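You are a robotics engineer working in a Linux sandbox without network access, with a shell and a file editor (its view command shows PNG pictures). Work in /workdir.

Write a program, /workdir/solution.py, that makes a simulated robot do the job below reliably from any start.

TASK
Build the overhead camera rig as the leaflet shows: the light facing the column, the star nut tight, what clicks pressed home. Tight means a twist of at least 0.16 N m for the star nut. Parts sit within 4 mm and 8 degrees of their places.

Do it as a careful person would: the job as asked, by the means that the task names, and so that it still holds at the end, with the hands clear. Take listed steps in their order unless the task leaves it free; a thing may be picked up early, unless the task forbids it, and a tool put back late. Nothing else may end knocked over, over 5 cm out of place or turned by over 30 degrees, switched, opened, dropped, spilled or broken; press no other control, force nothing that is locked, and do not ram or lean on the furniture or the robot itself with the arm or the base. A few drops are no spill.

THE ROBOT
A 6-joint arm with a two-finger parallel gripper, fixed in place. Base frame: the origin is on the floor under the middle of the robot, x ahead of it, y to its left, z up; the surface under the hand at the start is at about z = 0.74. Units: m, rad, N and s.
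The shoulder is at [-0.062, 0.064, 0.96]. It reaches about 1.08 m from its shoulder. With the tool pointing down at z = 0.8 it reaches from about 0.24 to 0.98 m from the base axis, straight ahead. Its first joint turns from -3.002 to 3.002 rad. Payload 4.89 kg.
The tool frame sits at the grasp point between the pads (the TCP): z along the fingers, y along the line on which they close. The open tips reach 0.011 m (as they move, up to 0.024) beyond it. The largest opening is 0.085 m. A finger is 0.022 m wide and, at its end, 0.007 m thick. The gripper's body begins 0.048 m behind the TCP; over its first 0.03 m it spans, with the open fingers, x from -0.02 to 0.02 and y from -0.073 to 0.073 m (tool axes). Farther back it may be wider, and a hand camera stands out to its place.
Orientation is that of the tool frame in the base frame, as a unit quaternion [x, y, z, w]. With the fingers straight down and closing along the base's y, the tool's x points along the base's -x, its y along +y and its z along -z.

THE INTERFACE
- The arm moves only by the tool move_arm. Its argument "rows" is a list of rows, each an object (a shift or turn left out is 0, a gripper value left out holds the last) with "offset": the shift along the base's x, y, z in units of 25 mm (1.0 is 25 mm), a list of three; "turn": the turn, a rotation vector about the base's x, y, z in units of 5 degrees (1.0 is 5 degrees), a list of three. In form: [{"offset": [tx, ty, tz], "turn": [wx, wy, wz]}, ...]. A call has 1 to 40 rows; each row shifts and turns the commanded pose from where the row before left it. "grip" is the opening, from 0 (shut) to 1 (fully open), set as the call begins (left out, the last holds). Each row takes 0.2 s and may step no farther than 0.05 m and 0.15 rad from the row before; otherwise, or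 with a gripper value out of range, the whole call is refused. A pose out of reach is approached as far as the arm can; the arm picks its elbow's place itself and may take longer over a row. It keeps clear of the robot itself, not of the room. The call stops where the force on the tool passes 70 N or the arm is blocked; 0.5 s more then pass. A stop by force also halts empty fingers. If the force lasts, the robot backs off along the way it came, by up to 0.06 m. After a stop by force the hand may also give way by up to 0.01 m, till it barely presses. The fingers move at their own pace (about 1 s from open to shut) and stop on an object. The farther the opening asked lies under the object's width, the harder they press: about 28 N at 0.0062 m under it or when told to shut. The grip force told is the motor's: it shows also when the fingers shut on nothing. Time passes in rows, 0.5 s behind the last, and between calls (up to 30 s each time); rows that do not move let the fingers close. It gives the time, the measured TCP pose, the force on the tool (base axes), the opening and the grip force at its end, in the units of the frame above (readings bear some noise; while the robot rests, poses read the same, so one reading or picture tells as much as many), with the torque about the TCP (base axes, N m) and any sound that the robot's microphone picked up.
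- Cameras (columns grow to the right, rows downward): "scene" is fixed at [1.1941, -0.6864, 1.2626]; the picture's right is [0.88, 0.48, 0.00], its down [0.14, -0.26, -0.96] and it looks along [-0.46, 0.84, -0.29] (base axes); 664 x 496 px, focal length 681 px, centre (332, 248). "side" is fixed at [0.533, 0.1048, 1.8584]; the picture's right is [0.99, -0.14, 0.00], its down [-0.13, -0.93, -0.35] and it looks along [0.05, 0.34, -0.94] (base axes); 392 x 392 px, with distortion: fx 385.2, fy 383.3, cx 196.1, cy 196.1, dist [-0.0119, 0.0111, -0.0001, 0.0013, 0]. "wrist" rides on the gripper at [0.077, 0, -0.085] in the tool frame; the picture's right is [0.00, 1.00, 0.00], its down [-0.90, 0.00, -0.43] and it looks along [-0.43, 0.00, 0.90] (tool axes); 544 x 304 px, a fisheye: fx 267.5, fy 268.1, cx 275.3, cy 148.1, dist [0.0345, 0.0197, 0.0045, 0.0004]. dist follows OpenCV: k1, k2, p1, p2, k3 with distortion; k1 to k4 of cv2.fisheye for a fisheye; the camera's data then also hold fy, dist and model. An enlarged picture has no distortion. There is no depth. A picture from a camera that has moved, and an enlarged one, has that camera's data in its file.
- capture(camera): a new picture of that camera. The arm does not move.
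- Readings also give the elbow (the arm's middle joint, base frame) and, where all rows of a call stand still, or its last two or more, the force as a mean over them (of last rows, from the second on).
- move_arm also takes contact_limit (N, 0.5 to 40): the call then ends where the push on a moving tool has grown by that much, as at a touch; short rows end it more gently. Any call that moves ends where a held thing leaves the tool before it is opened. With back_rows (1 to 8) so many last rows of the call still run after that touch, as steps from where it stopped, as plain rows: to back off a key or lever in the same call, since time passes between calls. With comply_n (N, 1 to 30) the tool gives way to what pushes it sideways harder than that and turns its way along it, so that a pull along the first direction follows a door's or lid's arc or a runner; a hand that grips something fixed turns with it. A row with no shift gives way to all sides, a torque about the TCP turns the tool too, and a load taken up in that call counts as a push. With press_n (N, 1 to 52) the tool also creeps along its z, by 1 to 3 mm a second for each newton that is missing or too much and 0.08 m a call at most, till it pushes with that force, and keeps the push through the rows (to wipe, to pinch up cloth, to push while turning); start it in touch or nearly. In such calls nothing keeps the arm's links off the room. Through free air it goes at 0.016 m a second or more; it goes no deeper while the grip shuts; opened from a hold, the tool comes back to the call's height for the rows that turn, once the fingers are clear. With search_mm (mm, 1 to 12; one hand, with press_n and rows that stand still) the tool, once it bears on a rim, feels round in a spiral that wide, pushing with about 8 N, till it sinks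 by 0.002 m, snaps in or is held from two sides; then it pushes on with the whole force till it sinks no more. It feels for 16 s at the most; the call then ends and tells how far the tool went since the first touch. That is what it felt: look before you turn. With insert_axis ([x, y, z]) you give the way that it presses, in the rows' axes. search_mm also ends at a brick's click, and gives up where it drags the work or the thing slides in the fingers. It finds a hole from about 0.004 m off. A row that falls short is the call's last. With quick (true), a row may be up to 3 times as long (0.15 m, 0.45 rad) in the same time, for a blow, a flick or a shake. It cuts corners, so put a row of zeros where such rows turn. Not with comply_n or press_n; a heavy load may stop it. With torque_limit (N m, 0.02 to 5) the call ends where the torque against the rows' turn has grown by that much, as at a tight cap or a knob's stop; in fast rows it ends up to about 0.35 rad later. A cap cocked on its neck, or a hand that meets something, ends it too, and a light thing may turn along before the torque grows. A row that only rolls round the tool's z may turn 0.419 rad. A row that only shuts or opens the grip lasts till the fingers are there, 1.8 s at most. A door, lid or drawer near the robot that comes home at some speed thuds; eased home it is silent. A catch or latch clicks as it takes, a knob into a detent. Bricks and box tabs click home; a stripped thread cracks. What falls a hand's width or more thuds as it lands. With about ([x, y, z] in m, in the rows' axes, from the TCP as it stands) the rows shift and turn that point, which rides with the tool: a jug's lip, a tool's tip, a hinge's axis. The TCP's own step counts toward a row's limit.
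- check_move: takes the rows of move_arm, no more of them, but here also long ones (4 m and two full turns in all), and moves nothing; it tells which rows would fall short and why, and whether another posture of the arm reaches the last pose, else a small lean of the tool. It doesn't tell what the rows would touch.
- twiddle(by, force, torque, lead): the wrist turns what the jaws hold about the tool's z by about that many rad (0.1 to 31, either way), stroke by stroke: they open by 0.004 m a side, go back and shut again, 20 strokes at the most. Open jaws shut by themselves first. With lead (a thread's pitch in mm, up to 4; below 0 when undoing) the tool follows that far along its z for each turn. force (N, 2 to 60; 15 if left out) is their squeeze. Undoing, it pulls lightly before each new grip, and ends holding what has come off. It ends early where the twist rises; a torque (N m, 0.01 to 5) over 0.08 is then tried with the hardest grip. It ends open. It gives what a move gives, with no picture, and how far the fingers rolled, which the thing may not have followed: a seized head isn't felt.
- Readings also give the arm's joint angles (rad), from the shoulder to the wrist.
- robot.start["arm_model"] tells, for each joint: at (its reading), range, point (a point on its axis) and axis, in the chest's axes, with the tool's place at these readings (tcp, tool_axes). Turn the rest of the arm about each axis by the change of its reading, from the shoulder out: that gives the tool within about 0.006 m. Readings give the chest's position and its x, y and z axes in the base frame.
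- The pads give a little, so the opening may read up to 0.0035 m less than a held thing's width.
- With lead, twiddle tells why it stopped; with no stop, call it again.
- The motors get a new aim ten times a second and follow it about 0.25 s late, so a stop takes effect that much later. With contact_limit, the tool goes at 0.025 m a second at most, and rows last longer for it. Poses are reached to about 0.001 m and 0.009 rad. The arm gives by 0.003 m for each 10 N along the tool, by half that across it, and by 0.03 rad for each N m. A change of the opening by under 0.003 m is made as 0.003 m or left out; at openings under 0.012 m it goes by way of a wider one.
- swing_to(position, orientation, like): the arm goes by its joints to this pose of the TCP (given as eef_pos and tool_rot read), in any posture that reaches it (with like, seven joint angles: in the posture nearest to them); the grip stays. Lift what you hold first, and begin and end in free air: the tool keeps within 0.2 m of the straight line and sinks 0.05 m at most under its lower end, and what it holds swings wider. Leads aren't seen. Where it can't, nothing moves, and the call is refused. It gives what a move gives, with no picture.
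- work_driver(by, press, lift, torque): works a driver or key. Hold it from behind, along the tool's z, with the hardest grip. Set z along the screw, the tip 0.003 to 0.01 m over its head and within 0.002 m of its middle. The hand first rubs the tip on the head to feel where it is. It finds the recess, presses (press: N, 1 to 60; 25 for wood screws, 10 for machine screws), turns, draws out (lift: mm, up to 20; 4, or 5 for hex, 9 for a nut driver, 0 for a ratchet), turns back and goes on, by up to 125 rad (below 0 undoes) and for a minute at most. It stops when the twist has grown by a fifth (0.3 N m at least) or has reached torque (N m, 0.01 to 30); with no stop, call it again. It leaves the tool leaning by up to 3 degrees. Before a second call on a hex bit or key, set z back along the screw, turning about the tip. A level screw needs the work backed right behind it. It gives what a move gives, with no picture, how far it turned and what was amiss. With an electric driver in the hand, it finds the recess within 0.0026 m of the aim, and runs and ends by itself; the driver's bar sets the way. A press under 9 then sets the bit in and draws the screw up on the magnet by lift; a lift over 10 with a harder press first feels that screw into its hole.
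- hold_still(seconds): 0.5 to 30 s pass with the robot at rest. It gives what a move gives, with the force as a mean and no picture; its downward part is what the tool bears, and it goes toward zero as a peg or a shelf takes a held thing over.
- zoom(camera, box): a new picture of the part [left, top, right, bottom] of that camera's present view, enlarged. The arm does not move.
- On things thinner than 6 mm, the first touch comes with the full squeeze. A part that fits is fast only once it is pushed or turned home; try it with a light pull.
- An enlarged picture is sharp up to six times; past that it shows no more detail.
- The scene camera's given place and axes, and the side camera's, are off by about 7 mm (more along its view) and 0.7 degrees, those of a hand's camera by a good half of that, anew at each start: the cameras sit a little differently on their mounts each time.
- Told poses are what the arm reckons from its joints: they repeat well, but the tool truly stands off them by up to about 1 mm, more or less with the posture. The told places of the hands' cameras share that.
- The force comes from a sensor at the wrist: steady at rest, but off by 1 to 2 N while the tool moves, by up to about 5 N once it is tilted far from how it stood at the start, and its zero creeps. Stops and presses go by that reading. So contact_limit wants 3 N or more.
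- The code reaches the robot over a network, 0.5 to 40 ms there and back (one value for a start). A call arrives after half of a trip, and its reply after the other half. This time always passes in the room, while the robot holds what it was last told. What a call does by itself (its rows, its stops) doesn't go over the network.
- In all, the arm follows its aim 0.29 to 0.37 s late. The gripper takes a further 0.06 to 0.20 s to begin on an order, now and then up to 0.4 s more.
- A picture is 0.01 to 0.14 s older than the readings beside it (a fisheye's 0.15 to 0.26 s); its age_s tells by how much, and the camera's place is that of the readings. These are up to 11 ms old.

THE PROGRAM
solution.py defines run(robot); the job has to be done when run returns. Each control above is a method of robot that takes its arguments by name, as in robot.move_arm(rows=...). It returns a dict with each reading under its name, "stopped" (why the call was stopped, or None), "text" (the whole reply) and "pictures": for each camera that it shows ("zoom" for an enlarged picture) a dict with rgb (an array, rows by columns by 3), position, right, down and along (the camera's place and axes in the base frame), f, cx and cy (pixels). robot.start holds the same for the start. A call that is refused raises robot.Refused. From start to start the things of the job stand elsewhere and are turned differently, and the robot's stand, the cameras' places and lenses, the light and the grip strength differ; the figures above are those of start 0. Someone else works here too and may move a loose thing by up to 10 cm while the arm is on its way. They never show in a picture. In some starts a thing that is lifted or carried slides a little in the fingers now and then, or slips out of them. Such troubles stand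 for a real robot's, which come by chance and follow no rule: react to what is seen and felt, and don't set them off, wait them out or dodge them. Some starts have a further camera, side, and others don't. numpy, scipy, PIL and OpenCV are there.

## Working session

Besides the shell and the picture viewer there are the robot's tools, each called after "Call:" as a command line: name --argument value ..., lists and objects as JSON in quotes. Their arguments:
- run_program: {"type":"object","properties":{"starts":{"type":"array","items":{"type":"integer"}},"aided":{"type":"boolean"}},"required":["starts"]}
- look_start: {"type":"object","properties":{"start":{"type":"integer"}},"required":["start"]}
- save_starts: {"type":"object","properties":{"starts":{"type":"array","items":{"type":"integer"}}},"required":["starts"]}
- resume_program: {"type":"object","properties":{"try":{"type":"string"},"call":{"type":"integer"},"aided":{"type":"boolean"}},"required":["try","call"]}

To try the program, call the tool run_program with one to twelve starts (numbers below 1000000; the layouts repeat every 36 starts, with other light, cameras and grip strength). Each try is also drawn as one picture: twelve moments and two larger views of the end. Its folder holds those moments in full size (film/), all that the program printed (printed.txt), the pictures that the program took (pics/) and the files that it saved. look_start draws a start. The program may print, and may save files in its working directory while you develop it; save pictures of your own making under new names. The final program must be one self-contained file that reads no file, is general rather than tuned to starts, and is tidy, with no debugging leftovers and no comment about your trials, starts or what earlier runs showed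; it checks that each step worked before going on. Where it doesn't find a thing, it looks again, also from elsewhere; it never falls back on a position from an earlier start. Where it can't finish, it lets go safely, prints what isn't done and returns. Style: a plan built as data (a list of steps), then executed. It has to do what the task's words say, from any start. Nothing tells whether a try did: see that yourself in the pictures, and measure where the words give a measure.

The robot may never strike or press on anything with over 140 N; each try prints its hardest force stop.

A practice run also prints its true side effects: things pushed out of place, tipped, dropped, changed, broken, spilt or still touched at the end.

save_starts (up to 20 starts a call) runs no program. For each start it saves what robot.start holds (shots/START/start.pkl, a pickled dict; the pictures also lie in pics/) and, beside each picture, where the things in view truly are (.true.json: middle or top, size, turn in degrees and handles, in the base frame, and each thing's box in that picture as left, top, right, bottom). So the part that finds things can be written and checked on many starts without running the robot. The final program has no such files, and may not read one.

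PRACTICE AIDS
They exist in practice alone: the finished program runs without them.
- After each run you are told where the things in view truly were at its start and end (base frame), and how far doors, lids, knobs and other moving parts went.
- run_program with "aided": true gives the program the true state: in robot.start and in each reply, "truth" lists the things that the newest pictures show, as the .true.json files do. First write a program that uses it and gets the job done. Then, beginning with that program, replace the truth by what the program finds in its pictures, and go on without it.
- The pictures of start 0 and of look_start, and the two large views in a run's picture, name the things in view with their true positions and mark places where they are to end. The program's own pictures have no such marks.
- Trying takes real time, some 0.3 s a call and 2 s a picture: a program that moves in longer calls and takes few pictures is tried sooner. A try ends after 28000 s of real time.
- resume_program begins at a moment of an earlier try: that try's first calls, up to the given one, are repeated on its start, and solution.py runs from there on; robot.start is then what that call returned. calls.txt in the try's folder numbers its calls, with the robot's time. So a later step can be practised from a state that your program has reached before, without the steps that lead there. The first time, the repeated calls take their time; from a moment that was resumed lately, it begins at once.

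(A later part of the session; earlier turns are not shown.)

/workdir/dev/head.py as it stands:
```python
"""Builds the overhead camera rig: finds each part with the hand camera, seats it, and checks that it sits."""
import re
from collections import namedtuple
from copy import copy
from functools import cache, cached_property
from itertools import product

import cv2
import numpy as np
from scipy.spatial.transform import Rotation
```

```bash
cd /workdir; cat dev/b_arm.py dev/c_shape.py; sed -n 1,131p dev/d_parts.py
```

```text
# ---------------------------------------------------------------- the arm

UPPER_ARM, FOREARM, WRIST_SIDE, WRIST_STEP, HAND_LENGTH = 0.425, 0.392, 0.134, 0.100, 0.242
TOOL_AT_ZERO = np.array([[-1., 0, 0], [0, 0, 1], [0, 1, 0]])
FULL_OPENING = 0.085
MAST_SIDE = -1.82  # past this angle of the first joint the upright arm meets the mast on its stand


def tip_reach(opening):
    """How far the finger tips stand beyond the TCP at an opening."""
    return 0.024 - 0.05715 + np.sqrt(0.05715 ** 2 - np.maximum(np.asarray(opening) / 2 - 0.0062, 0) ** 2)


def finger_balls(opening):
    """The fingers and their links as balls (x, y, z, radius) in the tool frame."""
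    half, tip = opening / 2 / MM, tip_reach(opening) / MM
    balls = [(x, half + 3.5, tip - z, 3.5) for x in (-8, 0, 8) for z in (3, 9, 16, 24, 32)]
    balls += [(x, half + 9.5, tip - z, 4.5) for x in (-3.5, 3.5) for z in (10, 17, 25, 33)]
    balls += [(x, half + y, tip - z, 8) for x in (-7, 7) for y, z in ((9, 44), (25, 51))]
    knee, hip = np.array([half + 25, tip - 51]), np.array([55 + half * 0.28, -65 - half * 0.55])
    balls += [(x, *(knee + (hip - knee) * t), 9) for x in (-10, 10) for t in (0.35, 0.7, 1)]
    balls += [(x, 13 + (half - 4) * t, -78 + (tip + 34) * t, 8) for x in (-11, 11) for t in (0.4, 0.7)]
    balls = np.array(balls) * MM
    return np.vstack([balls, balls * (1, -1, 1, 1)])


HAND_BALLS = MM * np.array(
    [(0, y, -66, 17) for y in (-14, 0, 14)] + [(0, y, -87, 22) for y in (-40, -20, 0, 20, 40)]
    + [(0, 0, z, 41) for z in range(-125, -200, -20)] + [(0, 0, z, 52) for z in range(-210, -280, -20)]
    + [(-42, 0, z, 20) for z in (-98, -112)] + [(83, 0, -102, 23), (58, 0, -117, 12)])
OUTER_BALLS = HAND_BALLS[[3, 7, 8, 10, 16, 17, 18]]  # those that may fold onto the forearm


class Arm:
    """Closed-form kinematics of the six joints."""

    def __init__(self, start):
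        model = start['arm_model']
        self.base = np.add(start['chest position'], model['point'][0])
        self.low, self.high = np.delete(model['range'], 2, axis=0).T

    def links(self, q):
        """Tool pose, and the elbow, the two wrist points and the sideways axis."""
        q = np.asarray(q)
        heading, bend = spin(Z, q[..., 0]), q[..., 1] + q[..., 2]
        ahead, side = heading[..., 0], heading[..., 1]
        elbow = self.base + UPPER_ARM * (np.sin(q[..., 1:2]) * ahead + np.cos(q[..., 1:2]) * Z)
        wrist = elbow + FOREARM * (np.sin(bend)[..., None] * ahead + np.cos(bend)[..., None] * Z)
        pitched = heading @ spin(Y, bend - q[..., 3])
        centre = wrist + WRIST_SIDE * side + WRIST_STEP * pitched[..., 0]
        rot = pitched @ spin(X, -q[..., 4]) @ spin(Y, q[..., 5]) @ TOOL_AT_ZERO
        return pose(rot, centre + HAND_LENGTH * rot[..., 2]), elbow, wrist, centre, side

    def tool(self, q):
        return self.links(q)[0]

    def joints(self, T):
        """Joint angles for tool poses, with the elbow up and the wrist on the side on which it starts; NaN out of reach."""
        w = T[..., :3, 3] - HAND_LENGTH * T[..., :3, 2] - self.base
        radius = np.hypot(w[..., 0], w[..., 1])
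        with np.errstate(invalid='ignore'):
            q0 = np.arctan2(w[..., 1], w[..., 0]) - np.arcsin(WRIST_SIDE / radius)
            M = spin(Z, -np.nan_to_num(q0)) @ T[..., :3, :3] @ TOOL_AT_ZERO.T
            q4 = np.arccos(np.clip(M[..., 1, 1], -1, 1))
            pitch = np.arctan2(-M[..., 0, 1], -M[..., 2, 1])
            q5 = np.arctan2(-M[..., 1, 0], M[..., 1, 2])
            out = np.sqrt(radius ** 2 - WRIST_SIDE ** 2) - WRIST_STEP * np.cos(pitch)
            up = w[..., 2] + WRIST_STEP * np.sin(pitch)
            q2 = np.arccos((out ** 2 + up ** 2 - UPPER_ARM ** 2 - FOREARM ** 2) / (2 * UPPER_ARM * FOREARM))
            q1 = np.arctan2(out, up) - np.arctan2(FOREARM * np.sin(q2), UPPER_ARM + FOREARM * np.cos(q2))
            q3 = (q1 + q2 - pitch - self.low[3] + 0.1) % (2 * np.pi) + self.low[3] - 0.1
        return np.stack([q0, q1, q2, q3, q4, q5], axis=-1)

    def slack(self, q):
        """How far a posture is from joint ends, singular postures and the robot's body (rad); negative if it cannot be used."""
        ends = np.minimum(q - self.low, self.high - q).min(axis=-1) - 0.03
        straight = np.minimum(q[..., 2] - 0.25, np.sin(q[..., 4]) - 0.25)
        body = np.minimum(q[..., 0] - MAST_SIDE + 0.08 * ramp(q[..., 1], 0.1, 0.4), 2.7 - q[..., 2])
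        return np.nan_to_num(np.min([ends, straight, body], axis=0), nan=-1)

    def forearm_gap(self, q, points):
        """How far points (..., n, 3) keep from the forearm in each posture."""
        _, elbow, wrist, _, _ = self.links(q)
        along, offsets = (wrist - elbow)[..., None, :], points - elbow[..., None, :]
        share = np.clip((offsets * along).sum(axis=-1) / FOREARM ** 2, 0, 1)
        return np.linalg.norm(offsets - share[..., None] * along, axis=-1) - (0.07 - 0.012 * share)

    def gap(self, q, world):
        """How far the arm and the hand's body keep from the world, and the hand from the forearm, less a margin."""
        T, elbow, wrist, centre, side = self.links(q)
        corner = wrist + WRIST_SIDE * side
        chain = [(elbow + (wrist - elbow) * t, 0.078 - 0.01 * t) for t in np.linspace(0, 1, 9)]
        chain += [(wrist + side * s, 0.066) for s in (-0.035, 0.035, 0.07)] + [(wrist + side * 0.1, 0.06)]
        chain += [(corner + (centre - corner) * t, 0.055) for t in (-0.3, 0.1, 0.45, 0.75)]
        centres = np.concatenate([np.stack([c for c, _ in chain], axis=-2), carry(T, HAND_BALLS[:, :3])], axis=-2)
        gaps = world.distance(centres, 0.12) - np.r_[[r for _, r in chain], HAND_BALLS[:, 3]]
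        own = self.forearm_gap(q, carry(T, OUTER_BALLS[:, :3])) - OUTER_BALLS[:, 3]
        return np.minimum(gaps.min(axis=-1) - 4 * MM, own.min(axis=-1) - 16 * MM)
# ---------------------------------------------------------------- shapes

class Solids:
    """Boxes and upright cylinders, each with its own pose, for distances and lines of sight."""

    def __init__(self, poses=(), halves=(), rounds=()):
        self.poses, self.halves = np.reshape(poses, (-1, 4, 4)), np.reshape(halves, (-1, 3))
        self.rounds = np.asarray(rounds, bool)

    @staticmethod
    def box(low, high):
        low, high = np.asarray(low, float), np.asarray(high, float)
        return Solids(pose(None, (low + high) / 2), (high - low) / 2, [False])

    def __add__(self, other):
        return Solids(*(np.concatenate([getattr(self, k), getattr(other, k)]) for k in ('poses', 'halves', 'rounds')))

    def at(self, T):
        return Solids(T @ self.poses, self.halves, self.rounds)

    def grown(self, margin):
        return Solids(self.poses, self.halves + margin, self.rounds)

    def distance(self, points, reach=0.1):
        """Signed distance of points (..., 3) to the nearest solid, capped at reach."""
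        flat = points.reshape(-1, 3)
        nearest = np.full(len(flat), reach)
        low, high = flat.min(axis=0, initial=np.inf) - reach, flat.max(axis=0, initial=-np.inf) + reach
        for T, half, is_round in zip(self.poses, self.halves, self.rounds):
            span = np.abs(T[:3, :3]) @ half
            if (T[:3, 3] - span > high).any() or (T[:3, 3] + span < low).any():
                continue
            x, y, z = np.abs(T[:3, :3].T @ flat.T - (T[:3, 3] @ T[:3, :3])[:, None])
            a, c = (np.hypot(x, y) if is_round else x) - half[0], z - half[2]
            b = np.full_like(a, -1) if is_round else y - half[1]
            outside = np.sqrt(np.maximum(a, 0) ** 2 + np.maximum(b, 0) ** 2 + np.maximum(c, 0) ** 2)
            np.minimum(nearest, outside + np.minimum(np.maximum(np.maximum(a, b), c), 0), out=nearest)
        return nearest.reshape(points.shape[:-1])

    def between(self, point, radius, eyes):
        """The solids that may stand between a ball and any of the eyes."""
        if not len(self.poses):
            return self
        sights = np.linspace(point, eyes, 20).reshape(-1, 3)
        outside = np.maximum(np.abs(carry(inv(self.poses), sights)) - self.halves[:, None], 0)
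        near = np.linalg.norm(outside, axis=-1).min(axis=1) < radius
        return Solids(self.poses[near], self.halves[near], self.rounds[near])

    def hide(self, points, eye):
        """Which points (n, 3) are hidden from the eye."""
        if not len(self.poses) or not len(points):
            return np.zeros(len(points), bool)
        back = inv(self.poses)
        start = carry(back, points)
        ray = carry(back, eye[None]) - start
        ray[np.abs(ray) < 1e-9] = 1e-9
        a, b = (-self.halves[:, None] - start) / ray, (self.halves[:, None] - start) / ray
        enter, leave = np.minimum(a, b).max(axis=-1), np.maximum(a, b).min(axis=-1)
        if self.rounds.any():
            s, r = start[self.rounds, :, :2], ray[self.rounds, :, :2]
            rr = (r * r).sum(axis=-1)
            middle = -(s * r).sum(axis=-1) / rr
            square = middle ** 2 - ((s * s).sum(axis=-1) - self.halves[self.rounds, :1] ** 2) / rr
            chord = np.where(square > 0, np.sqrt(np.abs(square)), -1)
            enter[self.rounds] = np.maximum(enter[self.rounds], middle - chord)
            leave[self.rounds] = np.minimum(leave[self.rounds], middle + chord)
        return (np.maximum(enter, 0) < np.minimum(leave, 1)).any(axis=0)


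def oblong(length, width, radius=0):
    """Outline of a rectangle, as a function of how far it is drawn in."""
    corners = np.array([(1, 1), (-1, 1), (-1, -1), (1, -1)])
    if not radius:
        return lambda inset: corners * (np.array([length, width]) / 2 - inset)
    a = np.radians(np.arange(4)[:, None] * 90 + np.linspace(0, 90, 5)).ravel()
    centres = np.repeat(corners * (np.array([length, width]) / 2 - radius), 5, axis=0)
    return lambda inset: centres + max(radius - inset, 0.01) * np.c_[np.cos(a), np.sin(a)]


def disc(diameter, lobe=0):
    """Outline of a circle or, with lobes, of a six-pointed star knob."""
    a = np.linspace(0, 2 * np.pi, 72 if lobe else 40, endpoint=False)
    return lambda inset: (diameter / 2 - inset + lobe * (np.cos(6 * a) - 1))[:, None] * np.c_[np.cos(a), np.sin(a)]


def oval(length, width):
    return lambda inset: disc(width)(inset) * (length / width, 1)


def rail(length, inner, outer, degrees):
    """Outline of a bar that lies beside the middle, turned about it; only its inner face is drawn in."""
    half, rot = length / 2, spin(Z, np.radians(degrees))[:2, :2]
    return lambda inset: np.array([(half, outer), (-half, outer), (-half, inner + inset), (half, inner + inset)]) @ rot.T


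def straight(bottom, top, bevel_bottom=0, bevel_top=0):
    """Profile [(inset, z)] of a straight piece with bevelled ends."""
    return ([(bevel_bottom, bottom)] if bevel_bottom else []) + [(0, bottom + abs(bevel_bottom))] \
        + [(0, top - abs(bevel_top))] + ([(bevel_top, top)] if bevel_top else [])


def rounded(bottom, top, radius):
    """Profile of a piece with rounded ends."""
    arc = [(radius * (1 - np.sin(a)), radius * (1 - np.cos(a))) for a in np.linspace(0, np.pi / 2, 5)]
    return [(i, bottom + z) for i, z in arc] + [(i, top - z) for i, z in arc[::-1]]


def sweep(outline, profile, at):
    """An outline drawn along a profile, both in mm: its rings of corners and the normals of its faces."""
    rings = MM * np.array([np.c_[outline(inset) + at, np.full(len(outline(0)), z)] for inset, z in profile])
    along = np.roll(rings, -1, axis=1) - rings
    return rings, unit(np.cross(along[:-1] + along[1:], rings[1:] - rings[:-1]))


def ring_edges(rings, below, above, lift, bright=0):
    """Edges as rows of: both ends, both faces' normals, a step into free air, the bright side if known."""
    fields = np.broadcast_arrays(rings, np.roll(rings, -1, axis=1), below, above, lift, bright)
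    return np.stack(fields, axis=2).reshape(-1, 6, 3)


class Piece:
    """A solid piece of one colour."""
    gap = Solids()

    def __init__(self, colour, outline, profile, at=(0, 0)):
        self.colour = colour
        self.rings, self.faces = rings, faces = sweep(outline, profile, at)
        cap = np.broadcast_to(Z, faces[:1].shape)
        below, above, beside = np.concatenate([-cap, faces]), np.concatenate([faces, cap]), np.roll(faces, 1, axis=1)
        upright = np.stack([rings[:-1], rings[1:], beside, faces, unit(beside + faces) * MM, 0 * faces], axis=2)
        self.edges = np.concatenate([ring_edges(rings, below, above, unit(below + above) * MM), upright.reshape(-1, 6, 3)])
        low, high = rings.min(axis=(0, 1)), rings.max(axis=(0, 1))
        radii = np.linalg.norm(outline(0), axis=1) * MM
        is_round = len(radii) > 20
        half = np.r_[[radii.max()] * 2, (high - low)[2] / 2] if is_round else (high - low) / 2
        self.solid = Solids(pose(None, (low + high) / 2), half, [is_round])
        self.core = Solids(self.solid.poses, half - 0.2 * MM - is_round * np.ptp(radii) * (X + Y), [is_round])
        cut = max(inset for inset, _ in profile) * MM
        self.core.halves -= 0.45 * cut * np.array([1, 1, 0.3])

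    def triangles(self):
        """The surface as triangles (n, 3, 3) that turn anticlockwise seen from outside."""
        ends = self.rings[[0, -1]].mean(axis=1, keepdims=True) + 0 * self.rings[:1]
        here = np.concatenate([ends[:1], self.rings, ends[1:]])
        onward = np.roll(here, -1, axis=1)
        halves = [(here[:-1], onward[:-1], onward[1:]), (here[:-1], onward[1:], here[1:])]
        return np.concatenate([np.stack(corners, axis=2).reshape(-1, 3, 3) for corners in halves])


class Mouth:
    """The rim of a hole that opens upward (way = 1) or downward (way = -1) at height z."""
    colour = None

    def __init__(self, outline, z, bevel=0, at=(0, 0), way=1):
        profile = [(0, z - way * (bevel + 1)), (0, z - way * bevel)] + ([(-bevel, z)] if bevel else [])
        rings, faces = sweep(outline, profile, at)
        faces = np.concatenate([-way * faces, np.broadcast_to(way * Z, faces[:1].shape)])
        self.edges = ring_edges(rings[1:], faces[:-1], faces[1:], Z * ((z + way) * MM - rings[1:, :, 2:]))
        self.gap = Solids(pose(None, rings[-1].mean(axis=0)), np.ptp(rings[-1], axis=0) / 2 + Z * MM, [len(rings[0]) > 20])


class Line:
    """A bright line drawn on a face, between the two points of a profile."""
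    colour, gap = None, Solids()

    def __init__(self, outline, profile, at=(0, 0)):
        rings, faces = sweep(outline, profile, at)
        self.edges = ring_edges(rings, faces, faces, faces * MM, unit(rings[::-1] - rings))
# ---------------------------------------------------------------- the parts

COLOURS = BLACK, SLATE, METAL, WHITE, RED, BLUE, YELLOW, PINE, TEAK = range(1, 10)
UPRIGHT, INVERTED = np.eye(3), spin(X, np.pi)
ON_FRONT, ON_BACK, ON_SIDE = spin(Y, -np.pi / 2), spin(Y, np.pi / 2), spin(X, np.pi / 2)


def sphere_points(count):
    z = 1 - (2 * np.arange(count) + 1) / count
    turn = np.arange(count) * np.pi * (3 - np.sqrt(5))
    return np.c_[np.sqrt(1 - z * z) * np.cos(turn), np.sqrt(1 - z * z) * np.sin(turn), z]


def spread(weights, count):
    """Indices of `count` items, picked evenly by weight."""
    total = np.cumsum(weights)
    return np.searchsorted(total, (np.arange(count) + 0.5) / count * total[-1])


class Part:
    """A thing's shape in its own frame, z up as assembled.

    turns: how many equal turns about z leave it the same; rests: the ways it can lie;
    holds: (middle in mm, closing axis, width in mm) of the places where the pads may take it, the best first;
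    spares: more of them, good enough to move it but not to seat it;
    reversible: it looks the same either way up; squashed: for a soft part, its shape with the pads pressing along x.
    """
    DIRECTIONS = sphere_points(400)
    SKETCH_EDGES, SKETCH_SKIN = 48, 24

    def __init__(self, name, pieces, turns=1, rests=(UPRIGHT,), holds=(), spares=(), spacing=1.5, reversible=False, squashed=None):
        self.name, self.turns, self.rests, self.holds, self.spares = name, turns, rests, holds, spares
        self.reversible, self.squashed = reversible, squashed
        self.symmetries = pose(spin(Z, np.arange(turns) * 2 * np.pi / turns))
        bodies = [piece for piece in pieces if piece.colour]
        self.solids = sum((piece.solid for piece in bodies), Solids())
        self.core = sum((piece.core for piece in bodies), Solids())
        self.corners = np.concatenate([piece.rings.reshape(-1, 3) for piece in bodies])
        self.centre = (self.corners.min(axis=0) + self.corners.max(axis=0)) / 2
        self.radius = np.linalg.norm(self.corners - self.centre, axis=1).max()
        self._sample_edges(np.concatenate([piece.edges for piece in pieces]), spacing * MM)
        self._sample_skin(bodies, sum((piece.gap for piece in pieces), Solids()))
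        self.hull = np.concatenate([self.skin[::6], self.corners[::1 + len(self.corners) // 100]])
        self.sketched = np.zeros(len(self.DIRECTIONS), bool)
        self.sketch_points = np.zeros((len(self.DIRECTIONS), 2 * self.SKETCH_EDGES + self.SKETCH_SKIN, 3), np.float32)
        self.sketch_colours = np.zeros((len(self.DIRECTIONS), self.SKETCH_SKIN), int)

    def _sample_edges(self, edges, spacing):
        lengths = np.linalg.norm(edges[:, 1] - edges[:, 0], axis=1)
        total = np.cumsum(lengths)
        along = np.arange(spacing / 2, total[-1], spacing)
        which = np.searchsorted(total, along)
        start, end, self.left, self.right, self.lift, self.bright = edges[which].transpose(1, 0, 2)
        self.tangents = unit(end - start)
        self.points = end - self.tangents * (total[which] - along)[:, None]
        self.creased = ((self.left * self.right).sum(axis=1) < 0.87) | self.bright.any(axis=1)

    def _sample_skin(self, bodies, gaps):
        meshes = [piece.triangles() for piece in bodies]
        colours = np.repeat([piece.colour for piece in bodies], [len(mesh) for mesh in meshes])
        mesh = np.concatenate(meshes)
        areas = np.cross(mesh[:, 1] - mesh[:, 0], mesh[:, 2] - mesh[:, 0])
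        which = spread(np.linalg.norm(areas, axis=1), 600)
        points = np.einsum('ni,nij->nj', np.random.default_rng(0).dirichlet([1, 1, 1], len(which)), mesh[which])
        normals = unit(areas[which])
        bare = (self.core.distance(points + normals * MM) > 0) & (gaps.distance(points) > 0)
        self.skin, self.normals, self.colours = points[bare], normals[bare], colours[which][bare]

    def seen_edges(self, eye):
        """Indices of the edge points that show from the eye, and which of them lie on the outline."""
        sight = eye - self.points
        left, right = (sight * self.left).sum(axis=1) > 0, (sight * self.right).sum(axis=1) > 0
        seen = np.flatnonzero((left != right) | (left & self.creased))
        seen = seen[~self.core.hide(self.points[seen] + self.lift[seen] / 2, eye)]
        return seen, (left != right)[seen] | self.bright[seen].any(axis=1)

    def seen_skin(self, eye):
        """Indices of the surface points that show from the eye, and how squarely they face it."""
        facing = (unit(eye - self.skin) * self.normals).sum(axis=1)
        seen = np.flatnonzero(facing > 0.05)
        seen = seen[~self.core.hide(self.skin[seen] + self.normals[seen] * MM, eye)]
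        return seen, facing[seen]

    def sketches(self, eyes):
        """For each eye: edge points, the same moved along their edges, surface points; and the latter's colours."""
        nearest = (unit(eyes - self.centre) @ self.DIRECTIONS.T).argmax(axis=1)
        for k in np.unique(nearest[~self.sketched[nearest]]):
            eye = self.centre + self.DIRECTIONS[k] * max(0.35, 2 * self.radius)
            seen, outline = self.seen_edges(eye)
            length = np.linalg.norm(np.cross(self.tangents[seen], self.DIRECTIONS[k]), axis=1)
            edges = seen[spread(length * np.where(outline, 1, 0.4), self.SKETCH_EDGES)]
            seen, facing = self.seen_skin(eye)
            skin = seen[spread(facing, self.SKETCH_SKIN)]
            self.sketch_points[k] = np.r_[self.points[edges], self.points[edges] + self.tangents[edges] * MM, self.skin[skin]]
            self.sketch_colours[k], self.sketched[k] = self.colours[skin], True
        return self.sketch_points[nearest], self.sketch_colours[nearest]

    def laid(self, rot, foot):
        """Poses with these rotations whose middle is over `foot` and whose lowest point is level with it."""
        at = foot - rot @ self.centre
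        at[..., 2] = foot[..., 2] - (rot[..., 2, :] @ self.hull.T).min(axis=-1)
        return pose(rot, at)

    def middle(self, T):
        return carry(T, self.centre[None])[..., 0, :]

    def righted(self, T):
        """For a part that is the same either way up, the pose in which it is upright."""
        return T @ pose(INVERTED, self.centre - INVERTED @ self.centre) if self.reversible and T[2, 2] < 0 else T

    def aligned(self, T, other):
        """Of the poses in which the part looks as at T, the one turned most like the other pose."""
        if self.turns == ROUND:
            return pose(frame(T[:3, 2], other[:3, 0]), T[:3, 3])
        equals = T @ self.symmetries
        return equals[(equals[:, :3, 0] @ other[:3, 0]).argmax()]

    def differ(self, A, B):
        """How far two poses are apart in place and in turn, the part's symmetry allowed for."""
        turn = Rotation.from_matrix(A[:3, :3].T @ B[:3, :3] @ self.symmetries[:, :3, :3]).magnitude().min()
        return np.linalg.norm(self.middle(A) - self.middle(B)), angle_between(A[:3, 2], B[:3, 2]) if self.turns == ROUND else turn


def socket(colour, outline, hole, bottom, top, bevel, at):
    return [Piece(colour, outline, straight(bottom, top, 0, 0.5), at), Mouth(hole, top, bevel, at)]


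def foam(outline):
    return [Piece(BLUE, outline, straight(0, 21.1)), Piece(BLUE, outline, [(0, 21.7), (0, 31), (7.3, 40)]),
            Mouth(disc(16.6), 0, 2, way=-1)]
```

```bash
cd /workdir; cat dev/e_vision.py; cat dev/mk.sh
```

```text
# ---------------------------------------------------------------- pictures

def camera_pose(picture):
    axes = np.array([picture['right'], picture['down'], picture['along']]).T
    return pose(Rotation.from_matrix(axes).as_matrix(), picture['position'])


def pixels(picture, points):
    """Where points in a camera's own axes show in its picture, pinhole or fisheye."""
    flat = points[..., :2] / np.maximum(points[..., 2:], 1e-3)
    if picture.get('model') == 'fisheye':
        angle = np.arctan(np.linalg.norm(flat, axis=-1, keepdims=True))
        flat = unit(flat) * angle * np.polyval(np.r_[picture['dist'][::-1], 1], angle ** 2)
    return flat * picture['f'] + (picture['cx'], picture['cy'])


def colour_cast(pictures):
    """The colour that grey things have in these pictures, with a mean of one."""
    rgb = np.concatenate([picture[::6, ::6].reshape(-1, 3) for picture in pictures]) + 1.0
    rgb = rgb[(rgb.max(axis=1) < 250) & (rgb.max(axis=1) > 70)]
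    rgb /= rgb.mean(axis=1, keepdims=True)
    return np.median(rgb[np.ptp(rgb, axis=1) < 0.36], axis=0)


def colour_maps(rgb, cast):
    """For each of COLOURS, how well each pixel agrees with it (0 to 255)."""
    smooth = cv2.GaussianBlur(rgb.astype(np.float32), (0, 0), 1.0)
    burnt = ramp(smooth.min(axis=-1), 215, 245)
    r, g, b = np.moveaxis(smooth / cast.astype(np.float32) + 12, -1, 0)
    top = np.maximum(np.maximum(r, g), b)
    warm, redness, level = np.log(r / b), np.log(r / g), top / max(np.percentile(top[::4, ::4], 85), 150)
    grey = np.maximum(ramp(warm, 0.36, 0.2) * ramp(warm, -0.42, -0.28), burnt)
    pine = ramp(warm, 0.25, 0.4) * ramp(redness, 0.36, 0.26) * ramp(warm - redness, 0.75, 0.6)
    maps = {BLACK: ramp(np.abs(warm), 0.55, 0.35) * ramp(level, 0.62, 0.42),
            SLATE: ramp(warm, 0.06, -0.04) * ramp(warm, -0.5, -0.35) * ramp(level, 0.2, 0.32),
            METAL: np.maximum(grey * ramp(level, 0.3, 0.5), 0.5 * ramp(warm, 0.1, 0.25) * ramp(warm, 1.0, 0.8)),
            WHITE: grey * ramp(level, 0.55, 0.8),
            RED: ramp(redness, 0.6, 0.8),
            BLUE: ramp(warm, -0.35, -0.55),
            YELLOW: ramp(warm - redness, 0.55, 0.75) * ramp(redness, 0.5, 0.38),
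            PINE: pine,
            TEAK: ramp(warm, 0.3, 0.45) * ramp(redness, 0.24, 0.34) * ramp(redness, 0.8, 0.6)}
    return (255 * np.stack([0 * top] + [maps[colour] for colour in COLOURS])).astype(np.uint8)


class Eye:
    """What is known of the hand camera: its told place on the tool, that place's error, its colour cast."""

    def __init__(self, picture, tool):
        self.lens, self.mount = picture, inv(tool) @ camera_pose(picture)
        self.error, self.cast = np.zeros(6), colour_cast([picture['rgb']])


class View:
    """An enlarged picture of the hand camera, and the maps that are read from it."""
    HEADINGS = 8

    def __init__(self, picture, eye, opening):
        self.picture, self.eye, self.rgb, self.told = picture, eye, picture['rgb'], camera_pose(picture)
        self.f, self.centre = picture['f'], np.array([picture['cx'], picture['cy']]) - 0.5
        self.size = np.array(self.rgb.shape[1::-1])
        self.clear = np.ones(self.rgb.shape[:2], np.uint8)
        balls = finger_balls(opening)
        centres = carry(inv(nudged(eye.mount, eye.error)), balls[:, :3])
        for spot, radius in zip(self.project(centres), (balls[:, 3] + 3 * MM) * self.f / centres[:, 2]):
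            cv2.circle(self.clear, (int(spot[0]), int(spot[1])), int(radius), 0, -1)
        self.clear[:4] = self.clear[-4:] = self.clear[:, :4] = self.clear[:, -4:] = 0

    @property
    def camera(self):
        return nudged(self.told, self.eye.error)

    @cached_property
    def shade(self):
        return cv2.GaussianBlur(1.5 * np.log(self.rgb.astype(np.float32) + 60), (0, 0), 1.0)

    @cached_property
    def colours(self):
        return colour_maps(self.rgb, self.eye.cast)

    @cached_property
    def edge_distances(self):
        """For each heading of an edge, every pixel's distance to the nearest such edge."""
        dx, dy = ((cv2.Sobel(self.shade, cv2.CV_32F, *order) * 1000 / 8).astype(np.int16) for order in ((1, 0), (0, 1)))
        strength = np.hypot(dx, dy)
        channel = strength.argmax(axis=-1)[..., None]
        dx, dy = (np.take_along_axis(d, channel, -1)[..., 0] for d in (dx, dy))
        floor = max(16, 3 * np.median(strength.max(axis=-1)))
        edges = cv2.Canny(dx, dy, floor, 1.8 * floor, L2gradient=True) > 0
        heading = np.arctan2(-dx.astype(np.float32), dy) / np.pi * self.HEADINGS
        maps = []
        for k in range(self.HEADINGS):
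            near = np.abs((heading - k + self.HEADINGS / 2) % self.HEADINGS - self.HEADINGS / 2) < 1
            maps.append(np.minimum(cv2.distanceTransform(np.uint8(~(edges & near)), cv2.DIST_L2, 3), 255))
        return np.array(maps, np.uint8)

    def project(self, points):
        """Pixels of points given in the camera's axes."""
        return points[..., :2] / np.maximum(points[..., 2:], 0.01) * self.f + self.centre.astype(points.dtype)

    def cells(self, spots):
        """Rows and columns of pixels; what lies outside the picture falls on its border."""
        return (np.clip(spots[..., 1] + 0.5, 0, self.size[1] - 1).astype(np.intp),
                np.clip(spots[..., 0] + 0.5, 0, self.size[0] - 1).astype(np.intp))

    def cells_of(self, points):
        return self.cells(self.project(carry(inv(self.camera), points)))

    def nearest_edges(self, points, tangents, bright, blur):
        """Looks across each model edge (camera axes) for the picture's edge: its pixel, its normal, how good it is."""
        spots = self.project(points)
        along = unit(self.project(points + tangents * 1e-4) - spots)
        across = along[:, ::-1] * (1, -1)
        sigma = np.maximum(blur * self.f / points[:, 2:], 0.8)
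        steps = np.arange(-int(2.5 * sigma.mean()) - 3, int(2.5 * sigma.mean()) + 4)
        grid = spots[:, None] + steps[:, None] * across[:, None]
        profile = sum(cv2.remap(self.shade, (grid + k * along[:, None]).astype(np.float32), None, cv2.INTER_LINEAR,
                                borderMode=cv2.BORDER_REPLICATE) for k in (-2, 0, 2)) / 3
        slope = (profile[:, 2:] - profile[:, :-2]) / 2
        sign = np.sign(((self.project(points + bright * 1e-4) - spots) * across).sum(axis=1, keepdims=True))
        slope = np.where(sign != 0, np.maximum(sign * slope.sum(axis=-1), 0), np.linalg.norm(slope, axis=-1))
        before, peak, after = slope[:, :-2], slope[:, 1:-1], slope[:, 2:]
        offset = steps[2:-2] + np.clip((before - after) / (2 * (before - 2 * peak + after) - 1e-9), -1, 1)
        strength = ((peak > before) & (peak >= after)) * peak ** 2 / (peak ** 2 + (0.03 * max(1, blur / MM)) ** 2)
        worth = strength * np.exp(-0.5 * (offset / sigma) ** 2)
        best = np.arange(len(spots)), worth.argmax(axis=1)
        return spots + offset[best][:, None] * across, across, worth[best]


def likeness(part, poses, views, blur):
    """How well each of many poses explains the views' edges, within `blur`, and their colours (0 to 1)."""
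    edge_sum, colour_sum, edge_count, colour_count = np.zeros((4, len(poses)))
    n = part.SKETCH_EDGES
    for view in views:
        relative = (inv(view.camera) @ poses).astype(np.float32)
        middles = part.middle(relative)
        margin = part.radius * view.f / np.maximum(middles[:, 2:], 0.05) / 2
        framed = np.flatnonzero((np.abs(view.project(middles) - view.size / 2) < view.size / 2 + margin).all(axis=1))
        for chunk in np.array_split(framed, 1 + len(framed) // 2000) if len(framed) else ():
            points, colours = part.sketches(inv(relative[chunk])[:, :3, 3])
            spots = view.project(carry(relative[chunk], points))
            along = spots[:, n:2 * n] - spots[:, :n]
            heading = np.rint(np.arctan2(along[..., 1], along[..., 0]) * (view.HEADINGS / np.pi)).astype(np.intp) % view.HEADINGS
            cells = view.cells(spots[:, :n])
            off = view.edge_distances[(heading, *cells)] * (middles[chunk, 2:] / view.f / blur).astype(np.float32)
            clear = view.clear[cells]
            edge_sum[chunk] += (np.exp(-0.5 * off * off) * clear).sum(axis=1)
            edge_count[chunk] += clear.sum(axis=1)
            cells = view.cells(spots[:, 2 * n:])
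            clear = view.clear[cells]
            colour_sum[chunk] += (view.colours[(colours, *cells)] * clear).sum(axis=1) / 255
            colour_count[chunk] += clear.sum(axis=1)
    return edge_sum / (edge_count + 0.4 * n) * colour_sum / (colour_count + 2)


def matches(part, T, view, shift, blur, hiders):
    """The part's edge points that show in a view, with the picture's edges near them."""
    camera = nudged(view.camera, np.r_[shift, 0, 0, 0])
    relative = inv(camera) @ T
    seen, outline = part.seen_edges(inv(relative)[:3, 3])
    keep = np.flatnonzero(view.clear[view.cells(view.project(carry(relative, part.points[seen])))])
    keep = keep[::1 + len(keep) // 350]
    keep = keep[~hiders.hide(carry(T, part.points[seen[keep]] + part.lift[seen[keep]]), camera[:3, 3])]
    if len(keep) < 12:
        return None
    seen, rot = seen[keep], relative[:3, :3]
    points, tangents = carry(relative, part.points[seen]), part.tangents[seen] @ rot.T
    spots, across, worth = view.nearest_edges(points, tangents, part.bright[seen] @ rot.T, blur)
    planes = unit(np.c_[across, -(across * (spots - view.centre)).sum(axis=1) / view.f])
    weight = np.where(outline[keep], 1, 0.5) * np.linalg.norm(np.cross(tangents, unit(points)), axis=1)
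    by_part = np.c_[planes @ rot, np.cross(part.points[seen], planes @ rot)]
    return (planes * points).sum(axis=1), by_part, -np.c_[planes, np.cross(points, planes)], worth, weight


def colour_match(part, T, views, hiders):
    agree = total = 0
    for view in views:
        seen, facing = part.seen_skin((inv(T) @ view.camera)[:3, 3])
        points = carry(T, part.skin[seen] + part.normals[seen] * 0.2 * MM)
        cells = view.cells_of(points)
        weight = facing * view.clear[cells] * ~hiders.hide(points, view.camera[:3, 3])
        agree, total = agree + weight @ view.colours[(part.colours[seen], *cells)] / 255, total + weight.sum()
    return agree / (total + 1)


Fit = namedtuple('Fit', 'pose quality shown', defaults=[0])  # shown: how many edge points were in view
COARSE, FINE = np.array([3, 3, 2, 2, 1.5, 1, 1, 0.7, 0.5, 0.5]) * MM, np.array([1.5, 1, 0.7, 0.5, 0.4, 0.3, 0.3]) * MM


def leeway(shift, degrees, axes=np.eye(3)):
    """Weights that tie a pose to its guess: how far it may shift (mm) along and turn about the given axes."""
    turn = np.kron(np.eye(2), axes)
    return turn @ np.diag(np.r_[np.ones(3) * shift * MM, np.radians(np.ones(3) * degrees)] ** -2) @ turn.T


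FLAT = leeway((30, 30, 0.3), (0.1, 0.1, 5))


def refine(part, guess, views, hiders=Solids(), blurs=COARSE, tie=leeway(10, 15), calibrate=False):
    """Fits the part's edges to the views. Each view but the last may be slightly shifted, as the arm's readings are."""
    T, shifts, eye = guess, np.zeros((len(views), 3)), views[0].eye
    hiders = hiders.between(part.middle(guess), part.radius + 0.02, [view.camera[:3, 3] for view in views])
    for blur in blurs:
        H, g = np.zeros((12 + shifts.size,) * 2), np.zeros(12 + shifts.size)
        drift = inv(guess) @ T
        H[:6, :6], g[:6] = tie, tie @ np.r_[drift[:3, 3], rotvec(drift[:3, :3])]
        H[6:12, 6:12] = leeway(5, 0.6) if calibrate else leeway(1e-3, 1e-4)
        g[6:12] = calibrate * H[6:12, 6:12] @ eye.error
        stiffness = np.repeat(np.r_[np.full(len(views) - 1, 0.4), 0.4 if calibrate else 0.02] * MM, 3) ** -2
        H[12:, 12:], g[12:] = np.diag(stiffness), stiffness * shifts.ravel()
        found = total = 0
        for k, view in enumerate(views):
            match = matches(part, T, view, shifts[k], blur, hiders)
            if match is None:
                continue
            off, by_part, by_camera, worth, weight = match
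            J = np.c_[by_part, by_camera, by_camera[:, :3]]
            W = J.T * worth * weight * min(1, 60 / len(off)) / (0.6 * blur) ** 2
            columns = np.r_[:12, 12 + 3 * k:15 + 3 * k]
            H[np.ix_(columns, columns)] += W @ J
            g[columns] += W @ off
            found, total = found + worth @ weight, total + weight.sum()
        step = -np.linalg.solve(H, g)
        T, shifts = nudged(T, step[:6]), shifts + step[12:].reshape(-1, 3)
        if calibrate:
            eye.error = eye.error + step[6:12]
    return Fit(T, found / (total + 10) * np.sqrt(colour_match(part, T, views, hiders)), total)


def levelled(T):
    """The pose stood flat on the table."""
    return pose(frame(Z, T[:3, 0]), (*T[:2, 3], TABLE_HEIGHT))


def calibrate(guess, views, rng):
    """Finds the hand camera's error together with the stand's pose."""
    eye, best, error = views[0].eye, Fit(guess, 0), np.zeros(6)
    for scatter in (0, 1, 1, 1, 1, 0.6, 0.6, 0.3, 0.3):
        eye.error = error + rng.normal(size=6) * scatter * (3, 3, 6, 3, 3, 3) * MM
        fit = refine(STAND, levelled(best.pose), views, blurs=np.r_[6 * MM, 5 * MM, 4 * MM, COARSE], tie=FLAT, calibrate=True)
        if fit.quality > best.quality:
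            best, error = fit, eye.error
    eye.error = error
    return refine(STAND, levelled(best.pose), views, blurs=FINE, tie=FLAT, calibrate=True)


def distinct(part, poses, scores, count, apart_by):
    """Indices of the best poses, no two of them alike."""
    order = np.argsort(-scores)[:4000]
    middles, rot = part.middle(poses[order]), poses[order, :3, :3]
    alive, chosen = scores[order] > 0.4 * scores.max(), []
    while alive.any() and len(chosen) < count:
        k = alive.argmax()
        chosen.append(order[k])
        alike = np.einsum('nij,sij->ns', rot, rot[k] @ part.symmetries[:, :3, :3]).max(axis=1) > 1 + 2 * np.cos(0.5)
        alive &= ~(alike & (np.linalg.norm(middles - middles[k], axis=1) < apart_by))
    return np.array(chosen, int)


def search(part, views, feet, rng, hiders=Solids(), rests=None, count=8):
    """The part's best fits to the views among poses that rest at these points (n, 3)."""
    views = [view for view in views if view.clear[view.cells_of(feet)].any()]
    turns, starts = max(18, int(part.radius / 4 / MM)), []
    for rest in rests or part.rests:
        about = max(1, int(np.ceil(turns / part.turns))) if abs(rest[2, 2]) > 0.99 else turns
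        rot = spin(Z, np.arange(about) * 2 * np.pi / about / (part.turns if about < turns else 1)) @ rest
        at_origin = part.laid(rot, np.zeros((about, 3)))
        middles = feet + part.middle(at_origin[0])
        spots = feet[promising(part, views, middles) & (hiders.distance(middles) > 0)]
        for some in np.array_split(spots, 1 + len(spots) * about // 40000):
            poses = shifted(np.tile(at_origin, (len(some), 1, 1)), np.repeat(some, about, axis=0))
            starts.append(poses[np.argsort(-likeness(part, poses, views, 4 * MM))[:2500]])
    return sift(part, np.concatenate(starts), views, rng, hiders, count)


def scattered(part, T, rng, shift, degrees, axes=np.eye(3), count=6000):
    """Random poses around T, shifted (mm) along and turned about the given axes through the part's middle."""
    size = rng.random((count, 1))
    turn = Rotation.from_rotvec(rng.normal(size=(count, 3)) * size * np.radians(degrees) @ axes.T).as_matrix()
    rot = turn @ T[:3, :3]
    return pose(rot, part.middle(T) + rng.normal(size=(count, 3)) * size * shift * MM @ axes.T - rot @ part.centre)


def sift(part, poses, views, rng, hiders, count):
    """The best fits that grow from many rough poses."""
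    if len(poses):
        poses = poses[distinct(part, poses, likeness(part, poses, views, 4 * MM), 6 * count, 0.012)]
    if not len(poses):
        return []
    for size, blur in ((4, 3), (4, 2.5), (3, 2), (2, 1.5), (1.5, 1.2), (1, 1)):
        steps = rng.normal(size=(len(poses), 50, 6)) * size * MM * np.r_[1, 1, 1, [1 / part.radius] * 3] * rng.random((len(poses), 50, 1))
        steps[:, 0] = 0
        turn = Rotation.from_rotvec(1.5 * steps[..., 3:].reshape(-1, 3)).as_matrix().reshape(len(poses), -1, 3, 3)
        rot = turn @ poses[:, None, :3, :3]
        trials = pose(rot, part.middle(poses)[:, None] + steps[..., :3] - rot @ part.centre)
        scores = likeness(part, trials.reshape(-1, 4, 4), views, blur * MM).reshape(len(poses), -1)
        poses = trials[np.arange(len(poses)), scores.argmax(axis=1)]
    best = distinct(part, poses, scores.max(axis=1), count, 0.008)
    return sorted((refine(part, T, views, hiders, COARSE[3:]) for T in poses[best]), key=lambda fit: -fit.quality)


def promising(part, views, middles):
    """Which points have some of the part's colours, and an edge, near them in the views that show them."""
    good, shown = np.zeros((2, len(middles)))
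    for view in views:
        cells = view.cells_of(middles)
        scale = view.f / np.linalg.norm(middles - view.camera[:3, 3], axis=1)
        coloured = np.uint8(view.colours[np.unique(part.colours)].max(axis=0) > 160)
        near_colour = cv2.distanceTransform(1 - cv2.erode(coloured, np.ones((3, 3))), cv2.DIST_L2, 3)[cells] < 10 * MM * scale
        near_edge = view.edge_distances[(slice(None), *cells)].min(axis=0) < 0.7 * part.radius * scale
        good, shown = good + near_colour * near_edge * view.clear[cells], shown + view.clear[cells]
    return good > 0.5 * shown


def light_vote(T, views, hiders):
    """Positive if the views show the light's yellow dots on its -x face, negative if on the other; 0 if they don't tell."""
    vote = 0
    for view in views:
        eye = view.camera[:3, 3]
        facing = unit(eye - LIGHT.middle(T)) @ T[:3, 0]
        points = carry(T, MM * grid([10.5 * np.sign(facing)], np.linspace(-21, 21, 25), np.linspace(52, 78, 16)))
        cells = view.cells_of(points)
        shown = (view.clear[cells] > 0) & ~hiders.hide(points, eye)
        if abs(facing) > 0.25 and shown.mean() > 0.5:
            red, _, blue = view.rgb[cells][shown].T + 12.0
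            dotted = np.ptp(np.percentile(np.log(red / blue), (25, 90))) > 0.2
            vote += -facing if dotted else 0.6 * facing
    return vote


def find_table(pictures, base):
    """The frame of the table in front of the robot (x along the wall, y toward it), from where pictures show wood."""
    cell, half = 0.01, 130
    axis = np.arange(-half, half + 1) * cell
    plane = np.stack(np.broadcast_arrays(axis[None], axis[:, None], TABLE_HEIGHT), axis=-1)
    wood = np.zeros(plane.shape[:2], np.float32)
    for picture in pictures:
        maps = colour_maps(picture['rgb'], colour_cast([picture['rgb']])).astype(np.float32) / 255
        evidence = np.maximum(maps[TEAK], 0.3 * maps[PINE]) - np.maximum(maps[WHITE], maps[METAL] > 0.6)
        spots = pixels(picture, carry(inv(camera_pose(picture)), plane)).astype(np.float32)
        wood += cv2.remap(evidence, spots, None, cv2.INTER_LINEAR)
    length, depth = np.rint(np.ptp(TABLE.corners, axis=0)[:2] / cell).astype(int)
    best = -np.inf, None
    for degrees in range(360):
        warp = cv2.getRotationMatrix2D((half, half), degrees, 1)
        level = cv2.warpAffine(np.clip(wood, -1, 1), warp, wood.shape)
        score = (2 * cv2.boxFilter(level, -1, (length, depth), normalize=False)
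                 - cv2.boxFilter(level, -1, (length + 12, depth + 12), normalize=False))
        rot = spin(Z, np.radians(degrees))
        offset = plane - base @ rot
        score[(np.abs(offset[..., 0]) > 0.5) | (offset[..., 1] < 0.3) | (offset[..., 1] > 1.0)] = -np.inf
        if score.max() > best[0]:
            best = score.max(), pose(rot, rot @ (plane.reshape(-1, 3)[score.argmax()] - TABLE.centre * (1, 1, 0)))
    return Fit(best[1], best[0] / (length * depth))

#!/bin/bash
cd /workdir; (cat dev/head.py dev/[a-j]_*.py; for f in "$@"; do echo "import time,pickle"; cat $f; done) > solution.py; python3 -c "import ast;ast.parse(open('solution.py').read())"; wc -l solution.py
```

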